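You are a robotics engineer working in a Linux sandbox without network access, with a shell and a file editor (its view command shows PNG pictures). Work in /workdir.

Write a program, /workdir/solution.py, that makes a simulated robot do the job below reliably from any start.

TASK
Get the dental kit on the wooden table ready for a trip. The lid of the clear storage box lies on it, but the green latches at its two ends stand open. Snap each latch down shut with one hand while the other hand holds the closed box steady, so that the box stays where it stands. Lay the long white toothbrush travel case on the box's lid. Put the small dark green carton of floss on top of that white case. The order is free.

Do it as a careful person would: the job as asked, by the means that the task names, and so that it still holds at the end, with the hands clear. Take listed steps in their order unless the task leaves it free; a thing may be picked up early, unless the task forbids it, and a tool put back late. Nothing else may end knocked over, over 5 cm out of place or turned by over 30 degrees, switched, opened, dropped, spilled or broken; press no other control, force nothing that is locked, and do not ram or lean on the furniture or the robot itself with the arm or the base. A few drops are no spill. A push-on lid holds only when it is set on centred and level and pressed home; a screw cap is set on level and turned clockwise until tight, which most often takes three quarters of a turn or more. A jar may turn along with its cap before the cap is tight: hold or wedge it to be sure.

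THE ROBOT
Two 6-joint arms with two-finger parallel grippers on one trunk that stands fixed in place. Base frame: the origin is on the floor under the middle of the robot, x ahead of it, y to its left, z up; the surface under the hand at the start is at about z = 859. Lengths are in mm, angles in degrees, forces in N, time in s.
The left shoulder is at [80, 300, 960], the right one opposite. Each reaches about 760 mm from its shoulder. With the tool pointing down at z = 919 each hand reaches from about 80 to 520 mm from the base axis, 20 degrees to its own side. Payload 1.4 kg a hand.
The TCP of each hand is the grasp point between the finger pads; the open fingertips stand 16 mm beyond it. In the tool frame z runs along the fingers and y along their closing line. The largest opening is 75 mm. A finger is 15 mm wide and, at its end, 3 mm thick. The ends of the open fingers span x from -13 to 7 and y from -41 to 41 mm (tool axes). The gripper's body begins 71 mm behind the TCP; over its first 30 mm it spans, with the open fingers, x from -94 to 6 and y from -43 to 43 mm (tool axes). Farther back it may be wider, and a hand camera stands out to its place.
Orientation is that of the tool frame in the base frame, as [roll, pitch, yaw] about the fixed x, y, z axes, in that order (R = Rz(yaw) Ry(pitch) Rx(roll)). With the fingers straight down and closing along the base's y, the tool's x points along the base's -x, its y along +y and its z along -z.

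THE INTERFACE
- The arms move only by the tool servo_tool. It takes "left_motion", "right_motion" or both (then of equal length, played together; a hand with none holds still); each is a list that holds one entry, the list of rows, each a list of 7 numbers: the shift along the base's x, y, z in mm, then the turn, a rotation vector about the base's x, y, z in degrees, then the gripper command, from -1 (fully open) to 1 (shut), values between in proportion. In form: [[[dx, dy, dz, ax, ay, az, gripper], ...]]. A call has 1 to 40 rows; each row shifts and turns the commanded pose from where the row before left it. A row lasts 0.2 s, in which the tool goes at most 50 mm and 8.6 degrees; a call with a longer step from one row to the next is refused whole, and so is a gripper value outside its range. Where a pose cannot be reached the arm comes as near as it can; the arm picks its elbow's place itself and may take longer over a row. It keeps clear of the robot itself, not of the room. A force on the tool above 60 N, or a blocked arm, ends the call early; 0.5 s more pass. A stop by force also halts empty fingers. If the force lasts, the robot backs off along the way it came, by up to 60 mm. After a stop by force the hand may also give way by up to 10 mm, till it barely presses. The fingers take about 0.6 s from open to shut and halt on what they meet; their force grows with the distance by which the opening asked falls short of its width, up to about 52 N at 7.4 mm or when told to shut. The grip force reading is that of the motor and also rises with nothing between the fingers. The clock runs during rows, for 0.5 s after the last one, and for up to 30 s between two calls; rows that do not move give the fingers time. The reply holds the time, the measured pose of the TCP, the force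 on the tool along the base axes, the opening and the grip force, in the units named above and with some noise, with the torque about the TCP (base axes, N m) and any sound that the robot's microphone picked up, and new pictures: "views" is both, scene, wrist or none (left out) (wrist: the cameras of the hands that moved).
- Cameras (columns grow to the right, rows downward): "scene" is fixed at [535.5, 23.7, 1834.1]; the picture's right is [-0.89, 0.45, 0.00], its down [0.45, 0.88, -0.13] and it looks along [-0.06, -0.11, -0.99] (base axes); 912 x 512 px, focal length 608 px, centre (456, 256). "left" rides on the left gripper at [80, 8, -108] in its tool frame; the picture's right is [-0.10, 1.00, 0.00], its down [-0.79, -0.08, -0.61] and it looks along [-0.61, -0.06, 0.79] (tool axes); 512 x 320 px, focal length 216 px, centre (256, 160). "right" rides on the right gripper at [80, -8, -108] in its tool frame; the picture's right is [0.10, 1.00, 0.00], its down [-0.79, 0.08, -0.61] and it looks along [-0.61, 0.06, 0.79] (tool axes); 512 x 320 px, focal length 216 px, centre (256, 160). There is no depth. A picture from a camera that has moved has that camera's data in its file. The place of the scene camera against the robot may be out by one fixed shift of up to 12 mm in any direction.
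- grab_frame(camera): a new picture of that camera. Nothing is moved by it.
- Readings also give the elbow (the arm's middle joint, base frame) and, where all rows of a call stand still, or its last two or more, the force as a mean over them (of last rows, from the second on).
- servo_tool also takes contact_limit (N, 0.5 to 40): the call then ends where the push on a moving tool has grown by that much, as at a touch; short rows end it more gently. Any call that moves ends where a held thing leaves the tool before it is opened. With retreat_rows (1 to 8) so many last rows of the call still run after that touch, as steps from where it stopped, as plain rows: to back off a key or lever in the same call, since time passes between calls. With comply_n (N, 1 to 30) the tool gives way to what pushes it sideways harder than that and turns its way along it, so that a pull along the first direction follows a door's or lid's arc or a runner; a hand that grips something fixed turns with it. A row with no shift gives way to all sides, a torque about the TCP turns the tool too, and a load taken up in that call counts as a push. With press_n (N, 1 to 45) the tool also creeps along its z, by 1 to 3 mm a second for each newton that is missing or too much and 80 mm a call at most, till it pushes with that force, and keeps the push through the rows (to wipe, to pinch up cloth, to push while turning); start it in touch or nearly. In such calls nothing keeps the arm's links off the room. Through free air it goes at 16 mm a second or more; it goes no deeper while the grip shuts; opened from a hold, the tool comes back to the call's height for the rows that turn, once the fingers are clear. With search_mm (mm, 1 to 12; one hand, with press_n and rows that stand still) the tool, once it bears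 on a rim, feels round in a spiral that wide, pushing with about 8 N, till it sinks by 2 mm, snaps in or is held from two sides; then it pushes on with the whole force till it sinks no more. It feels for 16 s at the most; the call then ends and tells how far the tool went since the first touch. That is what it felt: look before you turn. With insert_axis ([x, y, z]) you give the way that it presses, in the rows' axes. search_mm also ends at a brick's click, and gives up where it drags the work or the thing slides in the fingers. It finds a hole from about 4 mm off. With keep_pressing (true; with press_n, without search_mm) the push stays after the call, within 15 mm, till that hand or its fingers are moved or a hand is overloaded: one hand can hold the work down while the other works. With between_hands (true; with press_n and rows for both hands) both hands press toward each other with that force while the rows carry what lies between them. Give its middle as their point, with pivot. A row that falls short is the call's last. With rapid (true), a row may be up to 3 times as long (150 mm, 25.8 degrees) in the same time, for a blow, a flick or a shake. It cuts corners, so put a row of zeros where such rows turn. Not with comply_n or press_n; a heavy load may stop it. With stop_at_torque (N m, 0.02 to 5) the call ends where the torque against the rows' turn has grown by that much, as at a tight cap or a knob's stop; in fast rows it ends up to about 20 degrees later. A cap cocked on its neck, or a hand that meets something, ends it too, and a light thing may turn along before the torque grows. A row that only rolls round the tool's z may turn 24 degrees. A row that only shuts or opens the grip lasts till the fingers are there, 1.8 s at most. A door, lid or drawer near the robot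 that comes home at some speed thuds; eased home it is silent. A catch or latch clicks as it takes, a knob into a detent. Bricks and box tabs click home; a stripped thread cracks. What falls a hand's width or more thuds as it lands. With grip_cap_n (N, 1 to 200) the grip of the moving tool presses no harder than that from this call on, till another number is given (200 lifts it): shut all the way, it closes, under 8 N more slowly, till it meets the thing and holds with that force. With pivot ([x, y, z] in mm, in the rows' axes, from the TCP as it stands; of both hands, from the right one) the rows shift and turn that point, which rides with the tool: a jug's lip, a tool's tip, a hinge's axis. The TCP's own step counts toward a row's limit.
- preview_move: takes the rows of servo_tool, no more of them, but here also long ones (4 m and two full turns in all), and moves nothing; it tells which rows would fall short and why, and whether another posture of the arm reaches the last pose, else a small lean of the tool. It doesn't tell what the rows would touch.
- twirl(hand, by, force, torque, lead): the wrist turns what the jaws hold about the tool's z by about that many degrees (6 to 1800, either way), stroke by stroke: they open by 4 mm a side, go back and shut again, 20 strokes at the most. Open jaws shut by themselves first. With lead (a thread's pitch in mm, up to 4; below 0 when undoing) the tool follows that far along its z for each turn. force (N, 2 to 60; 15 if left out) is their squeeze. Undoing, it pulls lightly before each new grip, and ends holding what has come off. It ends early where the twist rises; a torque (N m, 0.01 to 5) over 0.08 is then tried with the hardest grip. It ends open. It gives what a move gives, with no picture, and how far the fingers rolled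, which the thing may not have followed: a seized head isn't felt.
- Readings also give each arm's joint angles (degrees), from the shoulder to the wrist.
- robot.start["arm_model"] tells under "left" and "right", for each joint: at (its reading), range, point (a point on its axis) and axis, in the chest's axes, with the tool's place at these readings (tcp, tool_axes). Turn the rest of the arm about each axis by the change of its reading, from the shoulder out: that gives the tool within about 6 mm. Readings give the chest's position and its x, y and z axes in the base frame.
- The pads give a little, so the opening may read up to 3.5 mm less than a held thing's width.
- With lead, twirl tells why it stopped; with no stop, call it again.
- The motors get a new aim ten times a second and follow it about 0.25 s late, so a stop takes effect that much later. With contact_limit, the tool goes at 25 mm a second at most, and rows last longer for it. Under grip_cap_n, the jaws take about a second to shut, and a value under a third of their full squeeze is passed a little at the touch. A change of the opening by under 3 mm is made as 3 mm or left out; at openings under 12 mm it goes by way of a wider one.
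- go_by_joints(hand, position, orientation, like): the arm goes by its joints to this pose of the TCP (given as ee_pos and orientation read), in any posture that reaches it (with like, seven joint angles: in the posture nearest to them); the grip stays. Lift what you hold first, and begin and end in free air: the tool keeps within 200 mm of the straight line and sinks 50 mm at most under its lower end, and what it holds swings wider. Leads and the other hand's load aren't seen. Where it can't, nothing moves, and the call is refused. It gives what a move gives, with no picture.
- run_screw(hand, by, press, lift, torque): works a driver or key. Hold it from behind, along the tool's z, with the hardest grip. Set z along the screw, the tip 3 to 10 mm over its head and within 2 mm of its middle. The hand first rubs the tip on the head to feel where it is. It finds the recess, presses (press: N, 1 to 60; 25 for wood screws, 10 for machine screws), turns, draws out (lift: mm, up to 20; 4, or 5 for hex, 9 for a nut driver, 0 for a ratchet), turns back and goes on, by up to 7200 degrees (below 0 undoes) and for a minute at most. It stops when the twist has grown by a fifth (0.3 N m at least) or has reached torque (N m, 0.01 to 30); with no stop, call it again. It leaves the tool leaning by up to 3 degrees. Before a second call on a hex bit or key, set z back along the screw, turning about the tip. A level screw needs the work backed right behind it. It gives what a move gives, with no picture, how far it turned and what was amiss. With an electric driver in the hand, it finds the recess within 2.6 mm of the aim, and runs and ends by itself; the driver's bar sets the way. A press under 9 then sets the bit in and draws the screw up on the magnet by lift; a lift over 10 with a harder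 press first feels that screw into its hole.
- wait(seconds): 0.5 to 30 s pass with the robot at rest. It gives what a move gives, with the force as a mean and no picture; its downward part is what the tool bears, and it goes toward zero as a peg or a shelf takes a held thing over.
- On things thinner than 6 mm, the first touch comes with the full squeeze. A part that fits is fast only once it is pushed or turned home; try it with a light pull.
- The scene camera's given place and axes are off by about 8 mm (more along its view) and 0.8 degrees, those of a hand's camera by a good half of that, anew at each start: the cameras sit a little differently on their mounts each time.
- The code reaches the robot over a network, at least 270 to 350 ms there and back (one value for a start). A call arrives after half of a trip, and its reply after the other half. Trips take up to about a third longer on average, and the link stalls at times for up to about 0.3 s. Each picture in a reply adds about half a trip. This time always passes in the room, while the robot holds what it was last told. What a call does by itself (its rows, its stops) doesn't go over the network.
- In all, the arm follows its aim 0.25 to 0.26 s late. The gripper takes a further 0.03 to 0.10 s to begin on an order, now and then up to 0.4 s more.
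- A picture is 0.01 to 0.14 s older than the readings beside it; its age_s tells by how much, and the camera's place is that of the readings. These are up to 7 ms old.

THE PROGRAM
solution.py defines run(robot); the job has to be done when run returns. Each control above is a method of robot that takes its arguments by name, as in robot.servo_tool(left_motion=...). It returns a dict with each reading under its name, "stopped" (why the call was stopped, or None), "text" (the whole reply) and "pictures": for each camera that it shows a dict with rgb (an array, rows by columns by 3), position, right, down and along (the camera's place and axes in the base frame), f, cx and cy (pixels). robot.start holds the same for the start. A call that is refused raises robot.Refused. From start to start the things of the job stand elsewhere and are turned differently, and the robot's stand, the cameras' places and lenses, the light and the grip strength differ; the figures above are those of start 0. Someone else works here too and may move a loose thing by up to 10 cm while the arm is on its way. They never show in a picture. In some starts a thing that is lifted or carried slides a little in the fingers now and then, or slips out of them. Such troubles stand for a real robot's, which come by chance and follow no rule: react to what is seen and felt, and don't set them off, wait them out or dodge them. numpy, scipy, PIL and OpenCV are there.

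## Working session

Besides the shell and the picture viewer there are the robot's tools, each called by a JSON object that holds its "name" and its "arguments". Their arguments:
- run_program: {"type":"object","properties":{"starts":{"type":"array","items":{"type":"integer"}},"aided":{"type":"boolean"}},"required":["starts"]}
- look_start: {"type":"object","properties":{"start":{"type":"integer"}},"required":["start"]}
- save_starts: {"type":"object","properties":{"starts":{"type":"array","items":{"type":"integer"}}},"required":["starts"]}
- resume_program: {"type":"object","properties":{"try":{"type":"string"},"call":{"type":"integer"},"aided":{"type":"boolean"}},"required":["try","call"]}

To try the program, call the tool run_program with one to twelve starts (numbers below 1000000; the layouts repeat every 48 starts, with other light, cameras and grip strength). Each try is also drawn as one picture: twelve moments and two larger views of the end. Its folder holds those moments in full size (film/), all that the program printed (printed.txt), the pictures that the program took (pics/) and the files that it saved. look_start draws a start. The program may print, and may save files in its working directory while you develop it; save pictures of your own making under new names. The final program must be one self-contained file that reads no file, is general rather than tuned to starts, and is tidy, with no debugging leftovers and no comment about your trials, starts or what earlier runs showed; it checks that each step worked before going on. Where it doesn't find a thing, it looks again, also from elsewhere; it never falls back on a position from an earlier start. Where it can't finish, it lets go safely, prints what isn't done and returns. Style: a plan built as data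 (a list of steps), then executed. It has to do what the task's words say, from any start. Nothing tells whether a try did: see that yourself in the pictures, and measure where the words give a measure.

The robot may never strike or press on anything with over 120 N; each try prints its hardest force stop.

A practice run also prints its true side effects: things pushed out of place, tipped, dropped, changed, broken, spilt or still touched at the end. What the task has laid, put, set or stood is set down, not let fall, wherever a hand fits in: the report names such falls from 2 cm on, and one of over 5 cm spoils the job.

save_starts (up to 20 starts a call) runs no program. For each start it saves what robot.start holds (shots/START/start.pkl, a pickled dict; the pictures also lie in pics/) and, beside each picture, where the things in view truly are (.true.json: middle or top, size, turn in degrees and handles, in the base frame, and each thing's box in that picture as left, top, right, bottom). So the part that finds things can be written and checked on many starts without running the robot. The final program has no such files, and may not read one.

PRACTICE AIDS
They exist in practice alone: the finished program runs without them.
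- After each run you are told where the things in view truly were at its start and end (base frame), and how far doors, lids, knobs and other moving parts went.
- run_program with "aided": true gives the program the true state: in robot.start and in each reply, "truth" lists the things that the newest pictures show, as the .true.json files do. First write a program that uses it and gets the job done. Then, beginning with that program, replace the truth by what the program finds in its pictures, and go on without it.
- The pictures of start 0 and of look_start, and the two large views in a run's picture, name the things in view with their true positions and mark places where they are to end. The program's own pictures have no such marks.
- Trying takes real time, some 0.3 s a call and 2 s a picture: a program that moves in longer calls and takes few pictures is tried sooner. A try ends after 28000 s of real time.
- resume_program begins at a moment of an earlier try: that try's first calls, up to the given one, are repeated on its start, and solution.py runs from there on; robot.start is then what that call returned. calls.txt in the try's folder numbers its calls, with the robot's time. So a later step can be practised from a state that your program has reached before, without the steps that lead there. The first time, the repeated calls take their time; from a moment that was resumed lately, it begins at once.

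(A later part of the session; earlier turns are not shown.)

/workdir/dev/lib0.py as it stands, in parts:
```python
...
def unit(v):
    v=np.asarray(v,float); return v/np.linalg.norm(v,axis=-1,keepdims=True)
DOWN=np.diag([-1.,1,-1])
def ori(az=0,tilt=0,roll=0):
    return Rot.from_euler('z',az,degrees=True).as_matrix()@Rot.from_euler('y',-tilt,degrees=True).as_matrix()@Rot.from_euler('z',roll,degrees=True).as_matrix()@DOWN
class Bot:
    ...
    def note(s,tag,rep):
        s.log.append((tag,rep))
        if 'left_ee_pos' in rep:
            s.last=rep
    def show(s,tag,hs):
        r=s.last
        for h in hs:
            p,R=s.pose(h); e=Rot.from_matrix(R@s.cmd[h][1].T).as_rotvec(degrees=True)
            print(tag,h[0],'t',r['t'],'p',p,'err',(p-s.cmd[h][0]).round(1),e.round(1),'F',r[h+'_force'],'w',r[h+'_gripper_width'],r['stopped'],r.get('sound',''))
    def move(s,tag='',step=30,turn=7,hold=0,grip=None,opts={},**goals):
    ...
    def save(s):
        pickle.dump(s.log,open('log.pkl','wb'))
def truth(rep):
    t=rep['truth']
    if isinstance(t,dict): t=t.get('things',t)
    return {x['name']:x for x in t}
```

```bash
cd /workdir && ls runs/003_start0 runs/003_start0/pics; cut -c1-260 runs/003_start0/printed.txt | head -42; python3 -c "
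import pickle
L=pickle.load(open('runs/003_start0/log.pkl','rb'))
for tag,r in L:
    ex=[l for l in r['text'].split('\n') if not l.startswith(('left_','right_','chest','t:'))]
    print(tag,ex, r.get('left_joint angles'), r.get('right_joint angles'))
"
```

```text
runs/003_start0:
calls.txt
film
film.png
log.pkl
pics
printed.txt
solution.py

runs/003_start0/pics:
000_left.json
000_left.png
000_right.json
000_right.png
000_scene.json
000_scene.png
010_left.json
010_left.png
010_right.json
010_right.png
010_scene.json
010_scene.png
011_left.json
011_left.png
012_left.json
012_left.png
012_scene.json
012_scene.png
013_left.json
013_left.png
014_left.json
014_left.png
015_left.json
015_left.png
017_left.json
017_left.png
017_scene.json
017_scene.png
018_left.json
018_left.png
019_left.json
019_left.png
021_left.json
021_left.png
021_right.json
021_right.png
021_scene.json
021_scene.png
022_left.json
022_left.png
022_right.json
022_right.png
022_scene.json
022_scene.png
023_left.json
023_left.png
023_right.json
023_right.png
023_scene.json
023_scene.png
024_left.json
024_left.png
024_right.json
024_right.png
025_right.json
025_right.png
026_right.json
026_right.png
028_right.json
028_right.png
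029_right.json
029_right.png
['Refused', 'start']
[{'name': 'clear storage box', 'centre': [530.0, -64.0, 894.0], 'size': [150.0, 262.0, 70.0], 'yaw': -166.0, 'tilt': 0, 'foot_top_z': [859.0, 929.0]}, {'name': 'clear box front latch', 'centre': [501.0, 75.0, 941.0], 'handles': [[499.0, 82.0, 944.0]], 'moves':
up l t 1.7 p [ 381.9  300.9 1010.9] err [ 1.9  0.9 -9.1] [-0.2  0.7  0. ] F [-4.4, 0.5, -3.0] w 75.0 None 
up r t 1.7 p [ 377.5 -301.4 1012.8] err [-2.5 -1.4 -7.2] [-0.2  0.4  0.1] F [-1.1, -0.5, -3.2] w 75.0 None 
t: 1.7
left_ee_pos: [381.9, 300.9, 1010.9]
left_orientation: [-179.8, -0.7, 180.0]
left_force: [-4.4, 0.5, -3.0]
left_torque: [-0.07, -0.11, -0.04]
left_gripper_width: 75.0
left_grasp_force: 0.1
left_joint angles: [-0.2, 22.5, 0.0, 70.6, 87.6, 89.8, -0.2]
left_elbow: [181.0, 300.0, 1204.3]
left hand out of reach, approached as far as the arm can: row 5 (row 5: joint 4 at its end (1 is at the shoulder); short by 6.0 mm and 0.0 degrees)
right_ee_pos: [377.5, -301.4, 1012.8]
right_orientation: [-179.8, -0.4, -179.9]
right_force: [-1.1, -0.5, -3.2]
right_torque: [-0.07, -0.05, -0.01]
right_gripper_width: 75.0
right_grasp_force: 0.0
right_joint angles: [-0.1, 21.1, 0.0, 72.0, 87.3, 90.2, -0.2]
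right_elbow: [175.0, -299.9, 1206.1]
left joints allow a turn about the tool's z of: [120.0, -120.0]
right joints allow a turn about the tool's z of: [0.0, 0.0]
chest position: [0.0, 0.1, 960.1]
chest axes: [[1.0, 0.0, 0.0], [0.0, 1.0, 0.0], [0.0, 0.0, 1.0]]
dict_keys(['stopped', 'text', 't', 'left_ee_pos', 'left_orientation', 'left_force', 'left_torque', 'left_gripper_width', 'left_grasp_force', 'left_joint angles', 'left_elbow', 'left hand out of reach, approached as far as the arm can', 'right_ee_pos', 'right_o
zero l t 2.7 p [ 382.  301. 1011.] err [ 2.  1. -9.] [-0.2  0.7  0. ] F [-0.8, -0.1, -2.5] w 75.0 None 
zero r t 2.7 p [ 377.6 -301.5 1012.8] err [-2.4 -1.5 -7.2] [-0.2  0.4  0. ] F [-0.2, -0.4, -2.0] w 75.0 None 
zero l t 3.7 p [ 382.  301. 1011.] err [ 2.  1. -9.] [-0.2  0.7  0. ] F [-0.8, -0.3, -2.9] w 75.0 None 
zero r t 3.7 p [ 377.6 -301.5 1012.8] err [-2.4 -1.5 -7.2] [-0.2  0.4  0. ] F [0.4, 0.3, -1.8] w 75.0 None 
small l t 4.7 p [ 382.2  302.1 1012.7] err [ 2.2  0.1 -9.3] [-0.2  0.5  0.2] F [-1.3, 0.3, -1.4] w 75.0 None 
small l t 5.7 p [ 381.9  302.5 1012.8] err [  1.9  -1.5 -11.2] [-0.2  0.6  0.2] F [2.3, -0.3, -0.1] w 75.0 None 
small l t 6.7 p [ 381.9  305.3 1016. ] err [  1.9  -0.7 -10. ] [-0.2 -0.1  0.3] F [4.6, 0.0, 2.2] w 75.0 None 
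small l t 7.7 p [ 381.9  305.3 1016. ] err [  1.9  -2.7 -12. ] [-0.2 -0.1  0.3] F [5.3, -1.1, 2.1] w 75.0 None 
{'stopped': None, 'text': 'left hand would fall short: row 1 (row 1: joint 4 at its end (1 is at the shoulder); short by 390.0 mm and 0.0 degrees; no clear posture reaches the last pose from here)', 'left hand would fall short': 'row 1 (row 1: joint 4 at its e
a l t 10.0 p [ 440.2  199.7 1016.7] err [  0.2  -0.3 -13.3] [0.3 0.1 0.7] F [2.4, 0.1, 2.2] w 75.0 None 
a r t 10.0 p [ 456.7 -300.7 1028.5] err [-3.3 -0.7 -1.5] [-0.3  0.8 -0.3] F [-7.4, 0.1, -5.6] w 75.0 None 
dict_keys(['stopped', 'text', 'taken', 'truth', 'pictures']) taken
b l t 12.6 p [ 475.8   83.2 1040. ] err [-24.2  83.2 -20. ] [-1.  -1.4  4.1] F [5.1, -1.3, 2.8] w 75.0 None 
c l t 13.9 p [ 470.7   85.6 1033.9] err [ 20.7  55.6 -16.1] [-15.9 -12.1  31.5] F [2.9, -1.5, 2.0] w 75.0 None 
d l t 17.4 p [ 517.8   37.4 1030.6] err [ 17.8  57.4 -19.4] [-2.  -7.4 36.1] F [-8.3, 5.5, -4.1] w 75.0 None 
start [] [-0.3, 26.6, 0.0, 93.2, 60.1, 89.7, -0.2] [-0.3, 26.7, 0.0, 93.3, 59.8, 90.4, -0.3]
up ['left hand out of reach, approached as far as the arm can: row 5 (row 5: joint 4 at its end (1 is at the shoulder); short by 6.0 mm and 0.0 degrees)', "left joints allow a turn about the tool's z of: [120.0, -120.0]", "right joints allow a turn about the tool's z of: [0.0, 0.0]"] [-0.2, 22.5, 0.0, 70.6, 87.6, 89.8, -0.2] [-0.1, 21.1, 0.0, 72.0, 87.3, 90.2, -0.2]
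zero ["left joints allow a turn about the tool's z of: [120.0, -120.0]", "right joints allow a turn about the tool's z of: [0.0, 0.0]"] [-0.3, 22.5, 0.0, 70.6, 87.6, 89.8, -0.3] [-0.1, 21.1, 0.0, 72.0, 87.3, 90.2, -0.2]
zero ["left joints allow a turn about the tool's z of: [120.0, -120.0]", "right joints allow a turn about the tool's z of: [0.0, 0.0]"] [-0.3, 22.5, 0.0, 70.6, 87.6, 89.8, -0.3] [-0.1, 21.1, 0.0, 72.0, 87.3, 90.2, -0.2]
small ["left joints allow a turn about the tool's z of: [120.0, -120.0]"] [-0.5, 22.5, 0.0, 70.1, 87.9, 89.8, -0.3] [-0.1, 21.1, 0.0, 72.0, 87.3, 90.2, -0.2]
small ["left joints allow a turn about the tool's z of: [120.0, -120.0]"] [-0.5, 22.5, 0.0, 70.1, 88.0, 89.8, -0.3] [-0.1, 21.1, 0.0, 72.0, 87.3, 90.2, -0.2]
small ["left joints allow a turn about the tool's z of: [0.0, 0.0]"] [-1.0, 21.9, 0.0, 70.2, 87.8, 89.8, -0.7] [-0.1, 21.1, 0.0, 72.0, 87.3, 90.2, -0.2]
small ['left hand out of reach, approached as far as the arm can: row 1 (row 1: joint 4 at its end (1 is at the shoulder); short by 4.0 mm and 0.0 degrees)', "left joints allow a turn about the tool's z of: [120.0, -120.0]"] [-1.0, 21.9, 0.0, 70.2, 87.8, 89.8, -0.7] [-0.1, 21.1, 0.0, 72.0, 87.3, 90.2, -0.2]
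a ["left joints allow a turn about the tool's z of: [100.0, -140.0]", "right joints allow a turn about the tool's z of: [130.0, -110.0]"] [14.3, 19.2, 0.0, 73.4, 68.2, 85.1, -14.3] [-0.4, 21.1, 0.0, 67.9, 71.9, 86.8, -9.6]
left ['taken'] None None
b ['left hand out of reach, approached as far as the arm can: row 5 (row 5: joint 4 at its end (1 is at the shoulder); short by 9.0 mm and 0.0 degrees)', "left joints allow a turn about the tool's z of: [110.0, -130.0]"] [27.2, 45.2, 0.0, 26.6, 86.7, 86.9, -8.1] [-0.4, 21.1, 0.0, 67.9, 71.9, 86.8, -9.6]
c ['left hand out of reach, approached as far as the arm can: row 1 (row 1: joint 4 at its end (1 is at the shoulder); short by 4.0 mm and 3.0 degrees)', "left joints allow a turn about the tool's z of: [110.0, -130.0]"] [27.4, 45.2, 0.0, 27.8, 87.6, 86.8, -10.3] [-0.4, 21.1, 0.0, 67.9, 71.9, 86.8, -9.6]
d ["left joints allow a turn about the tool's z of: [30.0, -40.0]"] [29.9, 37.4, 0.0, 47.6, 65.6, 104.4, 72.1] [-0.4, 21.1, 0.0, 67.9, 71.9, 86.8, -9.6]
e ['left hand out of reach, approached as far as the arm can: row 3 (row 3: joint 4 at its end (1 is at the shoulder); short by 16.0 mm and 3.0 degrees)', "left joints allow a turn about the tool's z of: [0.0, -30.0]"] [37.5, 48.1, 0.0, 27.0, 87.9, 108.3, 78.6] [-0.4, 21.1, 0.0, 67.9, 71.9, 86.8, -9.6]
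f ["left joints allow a turn about the tool's z of: [90.0, -150.0]"] [10.8, 29.2, 0.0, 71.2, 53.2, 76.1, -29.4] [-0.4, 21.1, 0.0, 67.9, 71.9, 86.8, -9.6]
g ["left joints allow a turn about the tool's z of: [190.0, -50.0]"] [24.4, 7.8, 0.0, 104.1, 36.9, 108.3, 63.8] [-0.4, 21.1, 0.0, 67.9, 71.9, 86.8, -9.6]
h ["left joints allow a turn about the tool's z of: [190.0, -50.0]"] [28.2, 11.5, 0.0, 117.3, 22.4, 116.3, 65.5] [-0.4, 21.1, 0.0, 67.9, 71.9, 86.8, -9.6]
i ["left joints allow a turn about the tool's z of: [170.0, -70.0]", "right joints allow a turn about the tool's z of: [180.0, -60.0]"] [18.7, 19.8, 0.0, 67.5, 77.1, 104.2, 49.1] [25.4, 20.1, 0.0, 60.8, 75.1, 51.0, -55.5]
j ["left joints allow a turn about the tool's z of: [70.0, -170.0]", "right joints allow a turn about the tool's z of: [180.0, -60.0]"] [15.1, 22.8, 0.0, 62.8, 80.6, 74.9, -41.0] [25.4, 20.1, 0.0, 60.8, 75.1, 51.0, -55.4]
k ["left joints allow a turn about the tool's z of: [70.0, -170.0]", "right joints allow a turn about the tool's z of: [180.0, -60.0]"] [15.1, 22.8, 0.0, 62.8, 80.6, 74.9, -41.0] [25.4, 20.1, 0.0, 60.8, 75.1, 51.0, -55.4]
l ['right hand out of reach, approached as far as the arm can: row 10 (row 10: joint 4 at its end (1 is at the shoulder); short by 5.0 mm and 5.0 degrees)', "left joints allow a turn about the tool's z of: [130.0, -110.0]", "right joints allow a turn about the tool's z of: [140.0, -100.0]"] [-4.1, 11.4, 0.0, 79.3, 69.6, 89.4, 6.7] [28.1, 34.2, 0.0, 39.5, 86.5, 79.5, -17.8]
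m ['right hand out of reach, approached as far as the arm can: row 2 (row 2: joint 4 at its end (1 is at the shoulder); short by 6.0 mm and 3.0 degrees)', "right joints allow a turn about the tool's z of: [10.0, -90.0]"] [-4.1, 11.4, 0.0, 79.3, 69.6, 89.4, 6.7] [26.7, 35.4, 0.0, 38.0, 86.3, 78.8, -28.2]
n ["right joints allow a turn about the tool's z of: [180.0, -60.0]"] [-4.1, 11.4, 0.0, 79.3, 69.6, 89.4, 6.7] [18.4, 15.9, 0.0, 83.5, 52.4, 85.7, -53.2]
o ["right joints allow a turn about the tool's z of: [90.0, -150.0]"] [-4.1, 11.4, 0.0, 79.3, 69.6, 89.4, 6.7] [-3.9, -5.5, 0.0, 108.3, 59.5, 83.4, 25.9]
p ["right joints allow a turn about the tool's z of: [90.0, -150.0]"] [-4.1, 11.4, 0.0, 79.3, 69.6, 89.4, 6.7] [-3.8, -24.3, 0.0, 148.6, 13.4, 83.4, 26.0]
```

View /workdir/runs/003_start0/film.png

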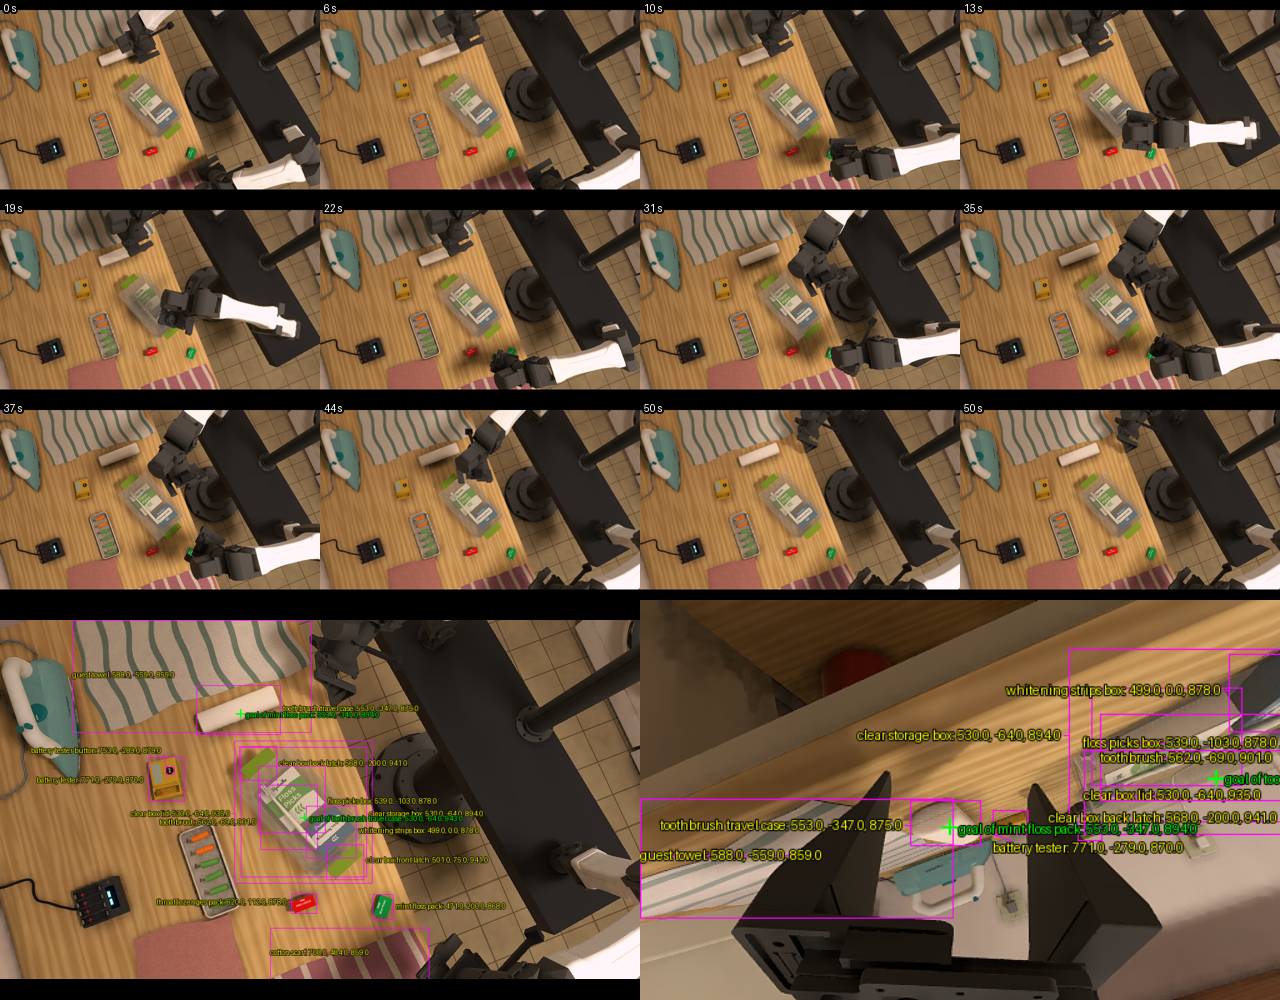

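```bash
cd /workdir && cat > dev/mont.py <<'E'
import sys
from PIL import Image, ImageDraw
import os
def mont(files,out,cols=3,scale=1.0,flip=False):
    ims=[Image.open(f).convert('RGB') for f in files]
    if flip: ims=[i.rotate(180) if i.size[0]==512 else i for i in ims]
    w=int(ims[0].size[0]*scale);h=int(ims[0].size[1]*scale)
    M=Image.new('RGB',(w*cols,h*((len(ims)+cols-1)//cols)))
    for k,(i,f) in enumerate(zip(ims,files)):
        i=i.resize((w,h),Image.LANCZOS); ImageDraw.Draw(i).text((3,3),f.split('/')[1]+' '+os.path.basename(f),fill=(255,255,0))
        M.paste(i,((k%cols)*w,(k//cols)*h))
    M.save(out)
if __name__=='__main__':
    mont(sys.argv[3:],'dev/z.png',int(sys.argv[1]),float(sys.argv[2]),True)
E
cd /workdir; P=runs/003_start0/pics; python3 dev/mont.py 3 1.1 $P/010_left.png $P/010_right.png $P/012_left.png $P/015_left.png $P/018_left.png $P/019_left.png $P/021_right.png $P/022_right.png $P/023_right.png $P/021_left.png $P/026_right.png $P/028_right.png
```

```text
(no output)
```

View /workdir/dev/z.png

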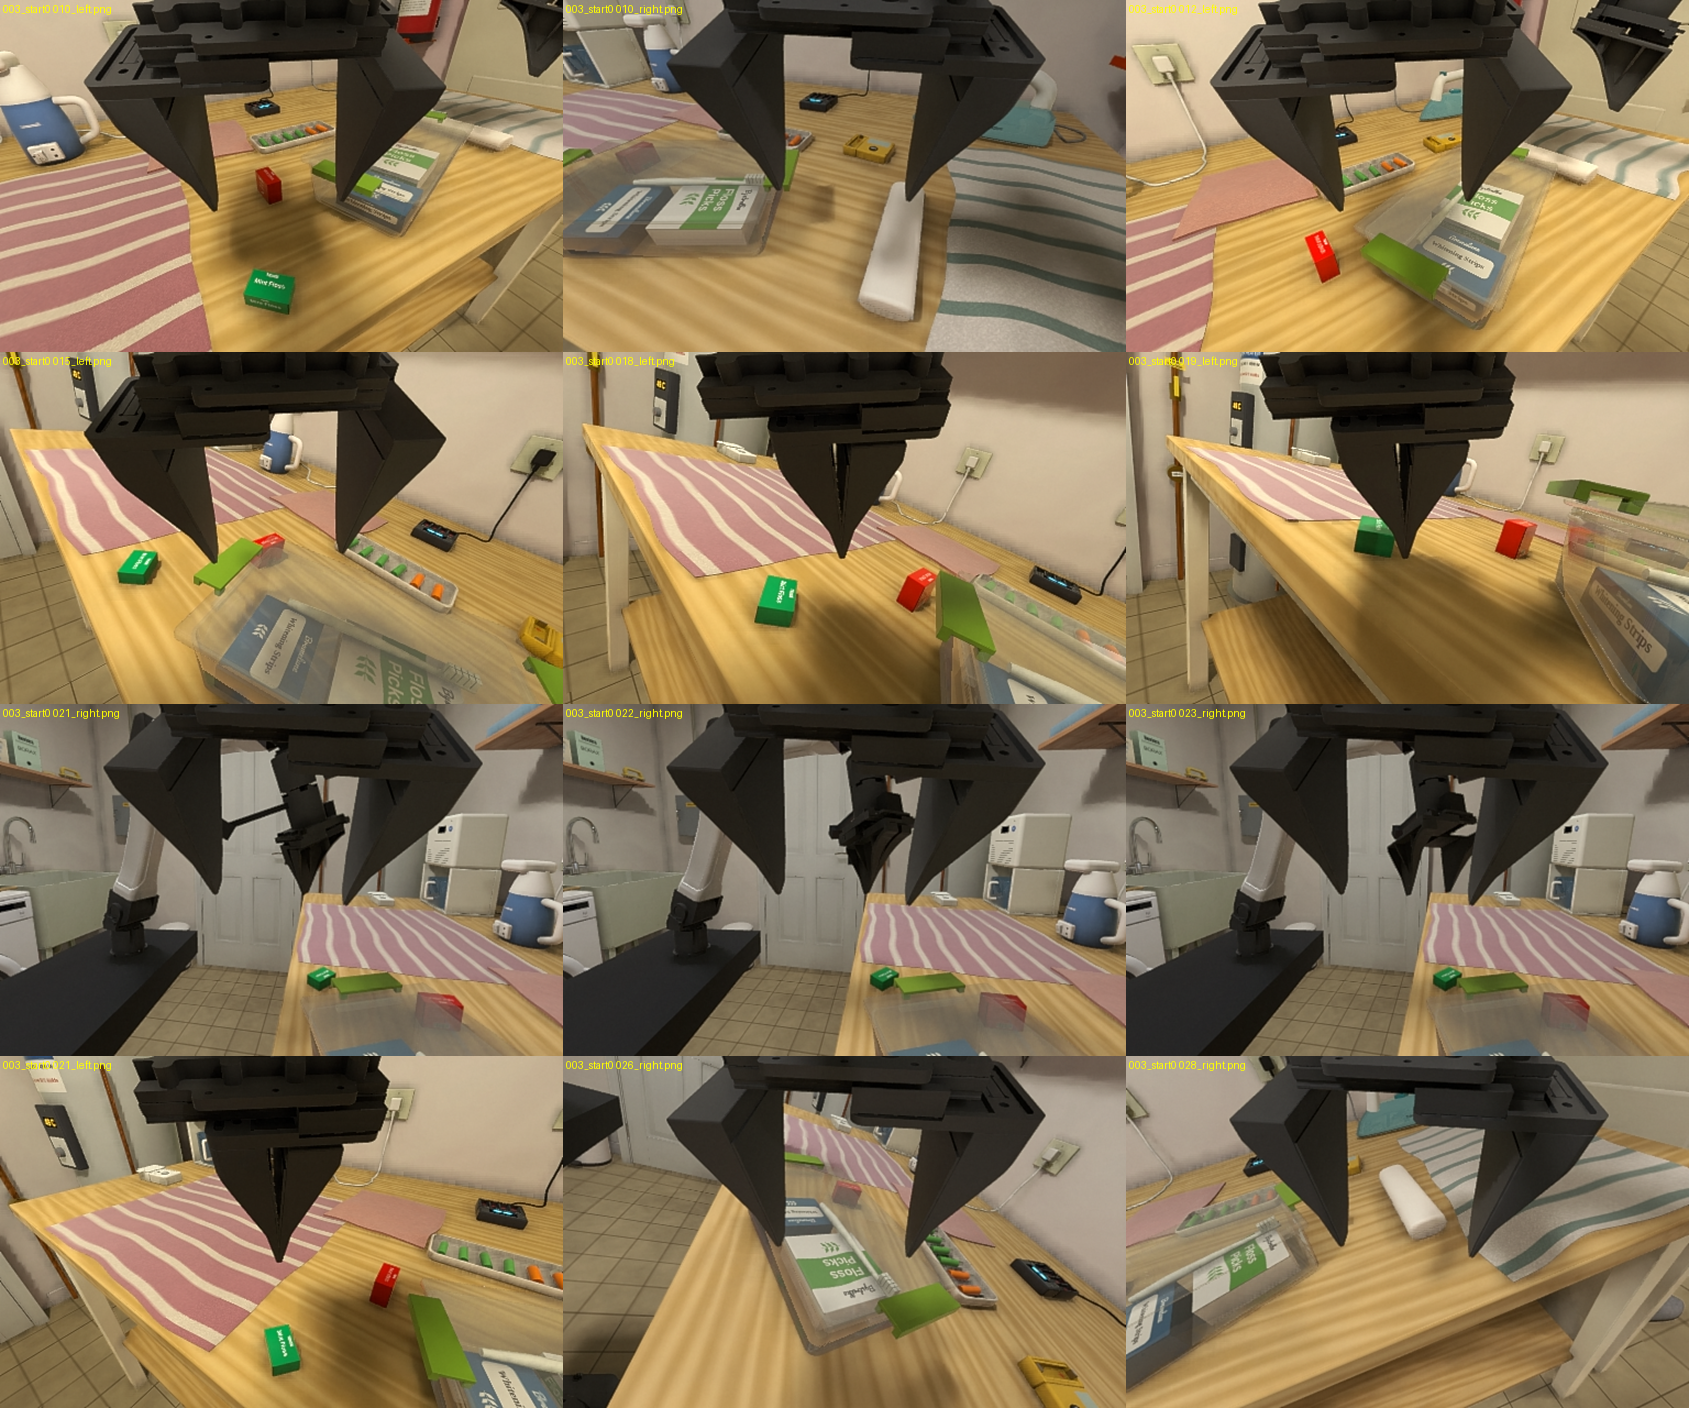

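```bash
cd /workdir && cat > dev/geo.py <<'E'
import pickle,sys,numpy as np,cv2
sys.path.insert(0,'dev')
from lib0 import *
np.set_printoptions(suppress=True,precision=2,linewidth=200)
L=pickle.load(open('runs/003_start0/log.pkl','rb'))
D=dict(L)
r=D['i']; p=r['pictures']['left']
R=Rot.from_euler('xyz',r['left_orientation'],degrees=True).as_matrix(); t=np.array(r['left_ee_pos'])
C=R.T@np.array([p['right'],p['down'],p['along']]).T; c=R.T@(p['position']-t); print(C,c,p['f'])
m=(p['rgb'].max(2)<60)
n,lab=cv2.connectedComponents(m.astype(np.uint8)); m=lab==lab[290,256]
for v in list(range(130,150,3))+list(range(150,320,10)):
    us=np.nonzero(m[v])[0]
    if len(us)==0: continue
    o=[]
    for u in (us.min()-.5,us.max()+.5):
        d=C@[(u+.5-256)/p['f'],(v+.5-160)/p['f'],1]
        o.append(c+d*(3-c[0])/d[0])
    print(v,us.min(),us.max(),o)
# zero posture of the arm model
for h in ('left','right'):
  for s in (0,1,17):
    am=pickle.load(open(f'shots/{s}/start.pkl','rb'))['arm_model'][h]
    q=np.array([0,0,0,90,90,90,0.]); T=np.eye(3);o=np.zeros(3);pts=[]
    for j in range(7):
        pts.append(T@am['point'][j]+o)
        Rj=Rot.from_rotvec(np.array(am['axis'][j])*np.radians(q[j]-am['at'][j])).as_matrix()
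        o=o+T@(am['point'][j]-Rj@am['point'][j]); T=T@Rj
    print(h,np.array(pts).round(1).tolist(),T@am['tcp']+o); 
  print(T@np.array(am['tool_axes']).T)
E
python3 dev/geo.py; python3 -c "
from PIL import Image
P='runs/003_start0/pics/'
im=Image.new('RGB',(1600,900))
im.paste(Image.open(P+'021_right.png').rotate(180).crop((190,50,330,190)).resize((450,450),Image.LANCZOS).point(lambda v:min(255,v*2.5)),(0,0))
im.paste(Image.open(P+'022_right.png').rotate(180).crop((200,50,340,190)).resize((450,450),Image.LANCZOS).point(lambda v:min(255,v*2.5)),(450,0))
im.paste(Image.open(P+'012_left.png').rotate(180).crop((392,0,512,120)).resize((450,450),Image.LANCZOS).point(lambda v:min(255,v*2.5)),(900,0))
im.paste(Image.open(P+'019_left.png').rotate(180).crop((372,90,492,210)).resize((450,450),Image.LANCZOS),(0,450))
im.paste(Image.open(P+'018_left.png').rotate(180).crop((310,180,430,300)).resize((450,450),Image.LANCZOS),(450,450))
im.paste(Image.open(P+'029_right.png').rotate(180).crop((220,110,310,170)).resize((675,450),Image.LANCZOS),(900,450))
im.save('dev/z.png')
"
```

```text
[[-0.1  -0.79 -0.61]
 [ 1.   -0.08 -0.06]
 [-0.   -0.61  0.79]] [  79.42    6.89 -106.2 ] 216.4
133 256 259 [array([ 3.  , -0.53, 22.43]), array([ 3.  ,  2.22, 21.98])]
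136 255 260 [array([ 3.  , -1.21, 18.63]), array([ 3.  ,  2.83, 17.99])]
139 254 261 [array([ 3.  , -1.86, 14.97]), array([ 3.  ,  3.42, 14.17])]
142 253 263 [array([ 3.  , -2.48, 11.46]), array([ 3.  ,  4.63, 10.41])]
145 252 264 [array([ 3.  , -3.09,  8.08]), array([3.  , 5.15, 6.89])]
148 251 265 [array([ 3.  , -3.67,  4.82]), array([3.  , 5.66, 3.52])]
150 250 266 [array([ 3.  , -4.25,  2.74]), array([3.  , 6.19, 1.32])]
160 246 272 [array([ 3.  , -6.37, -7.01]), array([ 3.  ,  9.2 , -8.95])]
170 239 280 [array([  3.  ,  -9.95, -15.53]), array([  3.  ,  12.91, -18.12])]
180 232 288 [array([  3.  , -13.17, -23.21]), array([  3.  ,  16.2 , -26.24])]
190 224 297 [array([  3.  , -16.6 , -30.12]), array([  3.  ,  19.61, -33.53])]
200 217 305 [array([  3.  , -19.23, -36.46]), array([  3.  ,  22.22, -40.02])]
210 210 312 [array([  3.  , -21.64, -42.26]), array([  3.  ,  24.15, -45.85])]
220 203 316 [array([  3.  , -23.86, -47.57]), array([  3.  ,  24.71, -51.06])]
230 201 345 [array([  3.  , -23.72, -52.62]), array([  3.  ,  34.68, -56.45])]
240 200 347 [array([  3.  , -23.17, -57.27]), array([  3.  ,  34.05, -60.71])]
250 169 349 [array([  3.  , -34.83, -60.9 ]), array([  3.  ,  33.46, -64.64])]
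260 164 378 [array([  3.  , -35.47, -64.87]), array([  3.  ,  41.82, -68.73])]
270 160 383 [array([  3.  , -35.69, -68.58]), array([  3.  ,  41.95, -72.11])]
280 162 386 [array([  3.  , -33.69, -72.12]), array([  3.  ,  41.46, -75.22])]
290 160 372 [array([  3.  , -33.24, -75.36]), array([  3.  ,  35.98, -77.95])]
300 162 384 [array([  3.  , -31.45, -78.43]), array([  3.  ,  38.3 , -80.78])]
310 169 388 [array([  3.  , -28.14, -81.35]), array([  3.  ,  38.25, -83.36])]
left [[60.0, 300.0, -40.9], [80.0, 300.0, 0.0], [80.0, 300.0, 0.0], [80.0, 300.0, 264.0], [325.0, 300.0, 324.0], [364.6, 299.9, 250.0], [325.1, 300.0, 214.7]] [281.07 299.96  83.68]
left [[60.0, 300.0, -40.9], [80.0, 300.0, 0.0], [80.0, 300.0, 0.0], [80.0, 299.9, 264.0], [325.0, 299.9, 324.0], [364.5, 300.0, 250.0], [325.0, 300.0, 214.6]] [280.96 299.98  83.65]
left [[60.0, 300.0, -40.9], [80.0, 300.0, 0.0], [80.0, 300.0, 0.0], [80.0, 300.0, 264.0], [325.1, 300.0, 324.0], [364.5, 300.0, 250.0], [325.0, 300.0, 214.7]] [281.04 300.01  83.71]
[[-1. -0. -0.]
 [-0.  1.  0.]
 [ 0.  0. -1.]]
right [[60.0, -300.0, -40.9], [80.0, -300.0, 0.0], [80.0, -300.0, 0.0], [80.0, -300.0, 264.0], [325.0, -300.0, 324.0], [364.5, -300.0, 250.0], [325.0, -300.0, 214.7]] [ 281.   -299.99   83.71]
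right [[60.0, -300.0, -40.9], [80.0, -300.0, 0.0], [80.0, -300.0, 0.0], [80.0, -300.0, 264.0], [325.0, -300.0, 324.0], [364.5, -300.0, 250.1], [325.0, -300.0, 214.7]] [ 280.98 -299.97   83.69]
right [[60.0, -300.0, -40.9], [80.0, -300.0, 0.0], [80.0, -300.0, 0.0], [80.0, -300.0, 264.0], [325.0, -299.9, 324.0], [364.5, -299.9, 250.0], [325.0, -300.0, 214.7]] [ 280.96 -300.02   83.68]
[[-1. -0. -0.]
 [-0.  1.  0.]
 [ 0.  0. -1.]]
```

View /workdir/dev/z.png

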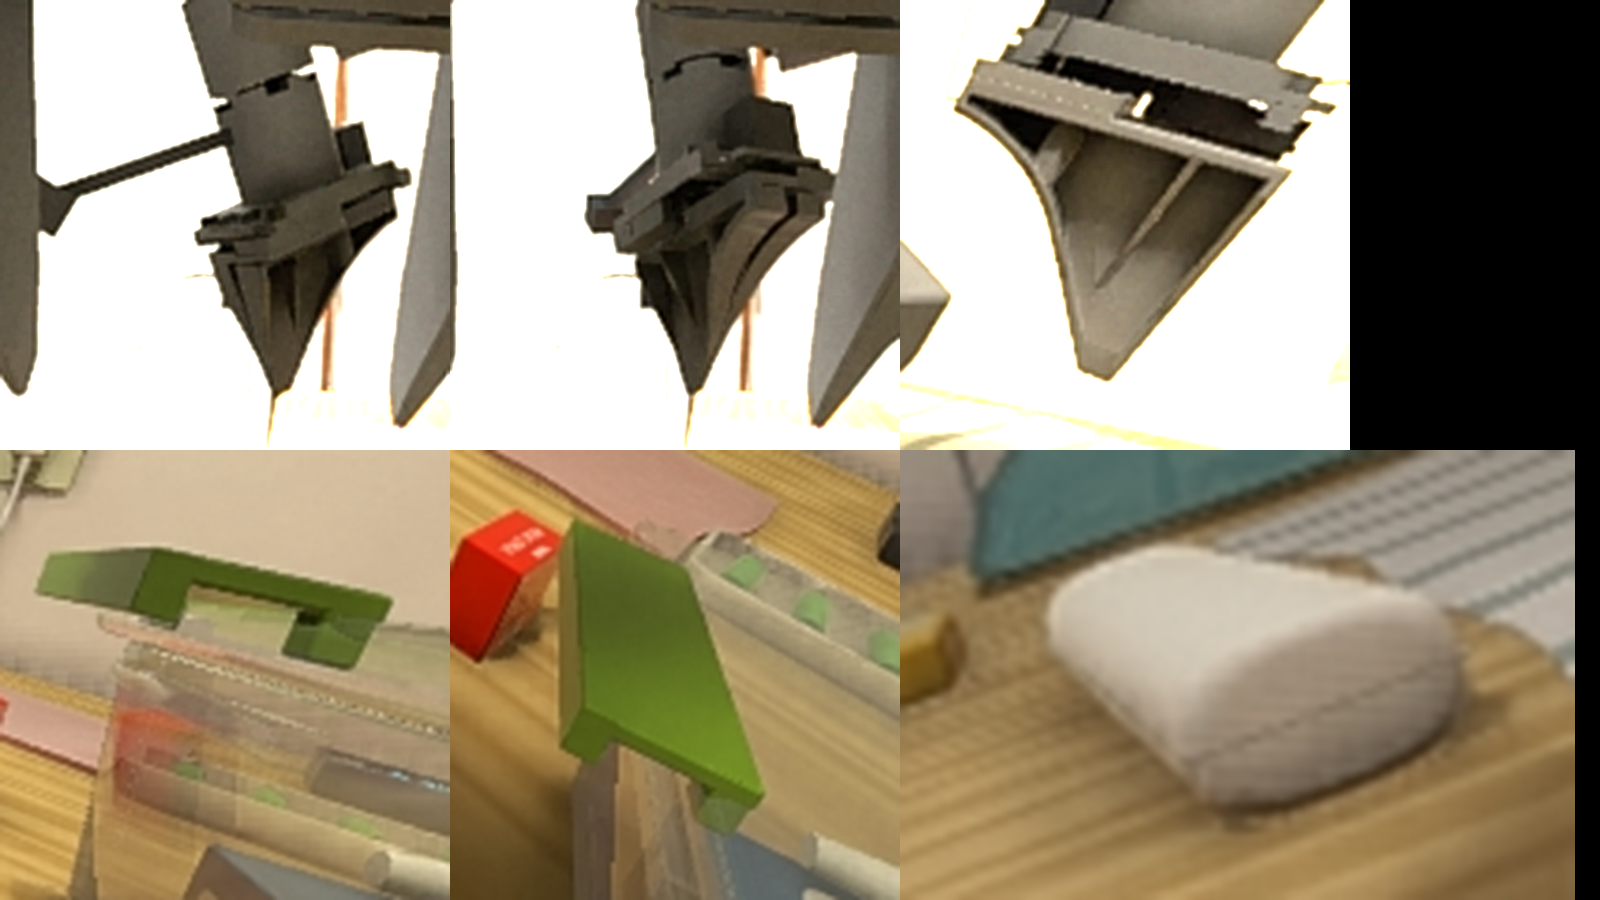

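```bash
cd /workdir && cat >> dev/lib0.py <<'E'
def rot(ax,deg):
    deg=np.asarray(deg,float)
    return Rot.from_euler(ax,deg.reshape(-1,1),degrees=True).as_matrix().reshape(deg.shape+(3,3))
L1,L2,EOFF=264.,np.hypot(245,60),np.degrees(np.arctan2(60,245))
WT=np.array([44,0,166.3]); LO=np.array([-148,-88,14,-88,2,-118.]); HI=np.array([173,118,175,88,178,118.])
def fk(h,q,links=False):
    s=1 if h=='right' else -1; q=np.asarray(q,float)
    A=rot('z',s*q[...,0]); S=np.array([60,-300.*s,960])+A@[20,0,0]
    B=A@rot('y',q[...,1]); E=S+B@[0,0,264]
    C=B@rot('y',q[...,2]-90); J=E+C@[245,0,60]
    D=C@rot('y',q[...,3]-90); W=J+D@[0,0,-74]
    R=D@rot('x',-s*(q[...,4]-90))@rot('z',-s*q[...,5])@DOWN
    if links: return S,E,J,W,A,D,R
    return W+R@WT,R
def ik(h,p,R):
    s=1 if h=='right' else -1
    W=np.asarray(p,float)-R@WT-[60,-300.*s,960]
    az=np.degrees(np.arctan2(W[...,1],W[...,0])); M=rot('z',-az)@R@DOWN
    a=np.arctan2(M[...,0,2],M[...,2,2]); b=-np.arcsin(np.clip(M[...,1,2],-1,1)); c=np.arctan2(M[...,1,0],M[...,1,1])
    r=np.hypot(W[...,0],W[...,1])+74*np.sin(a)-20; z=W[...,2]+74*np.cos(a)
    ce=(r*r+z*z-L1*L1-L2*L2)/(2*L1*L2); e=np.arccos(np.clip(ce,-1,1))
    q1=np.degrees(np.arctan2(r,z)-np.arctan2(L2*np.sin(e),L1+L2*np.cos(e))); q2=np.degrees(e)+EOFF
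    return np.stack([s*az,q1,q2,np.degrees(a)-q1-q2+180,90-s*np.degrees(b),-s*np.degrees(c)],-1)
def margin(q): return np.minimum(q-LO-[0,0,12,0,0,0],HI-q).min(-1)
def joints(r,h): return np.delete(np.array(r[h+'_joint angles']),2)
def jmove(b,tag,opts={},grip=None,**goals):
    if grip: b.g.update(grip)
    Q={h:(ik(h,*b.cmd[h]),ik(h,*g)) for h,g in goals.items()}
    for n in range(2,40):
        kw={};ok=True
        for h,(q0,q1) in Q.items():
            P,R=fk(h,np.linspace(q0,q1,n+1)); dp=np.diff(P,axis=0); dr=Rot.from_matrix(R[1:]@R[:-1].transpose(0,2,1)).as_rotvec(degrees=True)
            ok&=np.linalg.norm(dp,axis=1).max()<40 and np.linalg.norm(dr,axis=1).max()<8
            kw[h+'_motion']=[np.c_[dp,dr,np.full(n,b.g[h])].tolist()+[[0,0,0,0,0,0,b.g[h]]]]
        if ok:break
    for h,g in goals.items(): b.cmd[h]=(np.array(g[0],float),g[1])
    rep=b.r.servo_tool(**kw,**opts); b.note(tag,rep); b.show(tag,goals); return rep
E
cat > dev/e2.py <<'E'
def run(robot):
    b=Bot(robot); rng=np.random.default_rng(1)
    try:
        b.move('up',left=([330,320,1020],ori(0,15)),right=([330,-320,1020],ori(0,15)))
        park={'left':([250,480,1050],ori(40,20)),'right':([250,-480,1050],ori(-40,20))}
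        r=jmove(b,'park',opts=dict(views='scene'),**park)
        T=truth(r); c=np.array(T['clear box lid']['centre'])
        for h,s in (('left',1),('right',-1)):
            for k in range(14):
                while True:
                    p=c+[rng.uniform(-150,100),s*rng.uniform(-30,260),rng.uniform(50,130)]
                    az=np.degrees(np.arctan2(p[1]-300*s,p[0]-60))
                    R=rot('z',az)@rot('x',rng.uniform(-30,30))@ori(0,rng.uniform(-5,45),rng.uniform(-100,100))
                    cam=p+R@[80,0,-108]
                    tgt=c+[0,s*130,-40]
                    if margin(ik(h,p,R))>5 and cam[2]>c[2]+80 and unit(tgt-cam)@(R@unit([-.25,0,1]))>.85: break
                jmove(b,f'{h}{k}',opts=dict(views='wrist'),grip={h:1 if k>1 else -1},**{h:(p,R)})
            jmove(b,'back',**{h:park[h]})
    finally:
        b.save()
E
cat dev/lib0.py dev/e2.py > solution.py; python3 -c "
import sys;sys.path.insert(0,'dev')
from lib0 import *
np.set_printoptions(suppress=True,precision=2,linewidth=200)
L=pickle.load(open('runs/003_start0/log.pkl','rb'))
for tag,r in L[::3]:
  if 'left_ee_pos' in r:
    for h in ('left','right'):
        q=joints(r,h); p,R=fk(h,q); Rm=Rot.from_euler('xyz',r[h+'_orientation'],degrees=True).as_matrix()
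        c=''
        if h in r['pictures']: c=R.T@(r['pictures'][h]['position']-p)
        print(tag,h,p-r[h+'_ee_pos'],Rot.from_matrix(R@Rm.T).as_rotvec(degrees=True),abs(ik(h,p,R)-q).max().round(3),c)
"
```

```text
start left [ 0.05 -0.15 -0.11] [ 0. -0.  0.] 0.0 [  79.15    6.84 -106.09]
start right [-0.38 -0.16 -0.23] [-0.   0.1 -0. ] 0.0 [  77.75   -8.29 -107.35]
zero left [-0.02  0.34 -0.18] [-0. -0.  0.] 0.0 
zero right [-0.35  0.21  0.18] [0.  0.  0.1] 0.0 
small left [-0.02  0.28 -0.45] [ 0. -0.  0.] 0.0 
small right [-0.35  0.21  0.18] [0.  0.  0.1] 0.0 
d left [ 0.25  0.14 -0.26] [ 0.02 -0.01  0.06] 0.0 [  79.56    7.01 -106.51]
d right [-0.06 -0.21  0.46] [ 0.05 -0.05 -0.02] 0.0 
g left [ 0.04 -0.21 -0.17] [ 0.02 -0.   -0.11] 0.0 [  78.98    6.75 -106.27]
g right [-0.06 -0.21  0.46] [ 0.05 -0.05 -0.02] 0.0 
j left [-0.13  0.24 -0.12] [-0.04 -0.02  0.04] 0.0 [  79.1     6.84 -106.04]
j right [ 0.29 -0.25  0.16] [0.06 0.02 0.01] 0.0 [  77.99   -8.38 -107.03]
m left [-0.19  0.02 -0.21] [ 0.01  0.01 -0.09] 0.0 
m right [ 0.14 -0.02 -0.46] [ 0.02  0.09 -0.01] 0.0 [  78.22   -8.42 -107.69]
p left [-0.19  0.02 -0.21] [ 0.01  0.01 -0.09] 0.0 
p right [-0.07 -0.02  0.02] [ 0.02  0.   -0.02] 0.0 [  78.04   -8.53 -107.32]
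```

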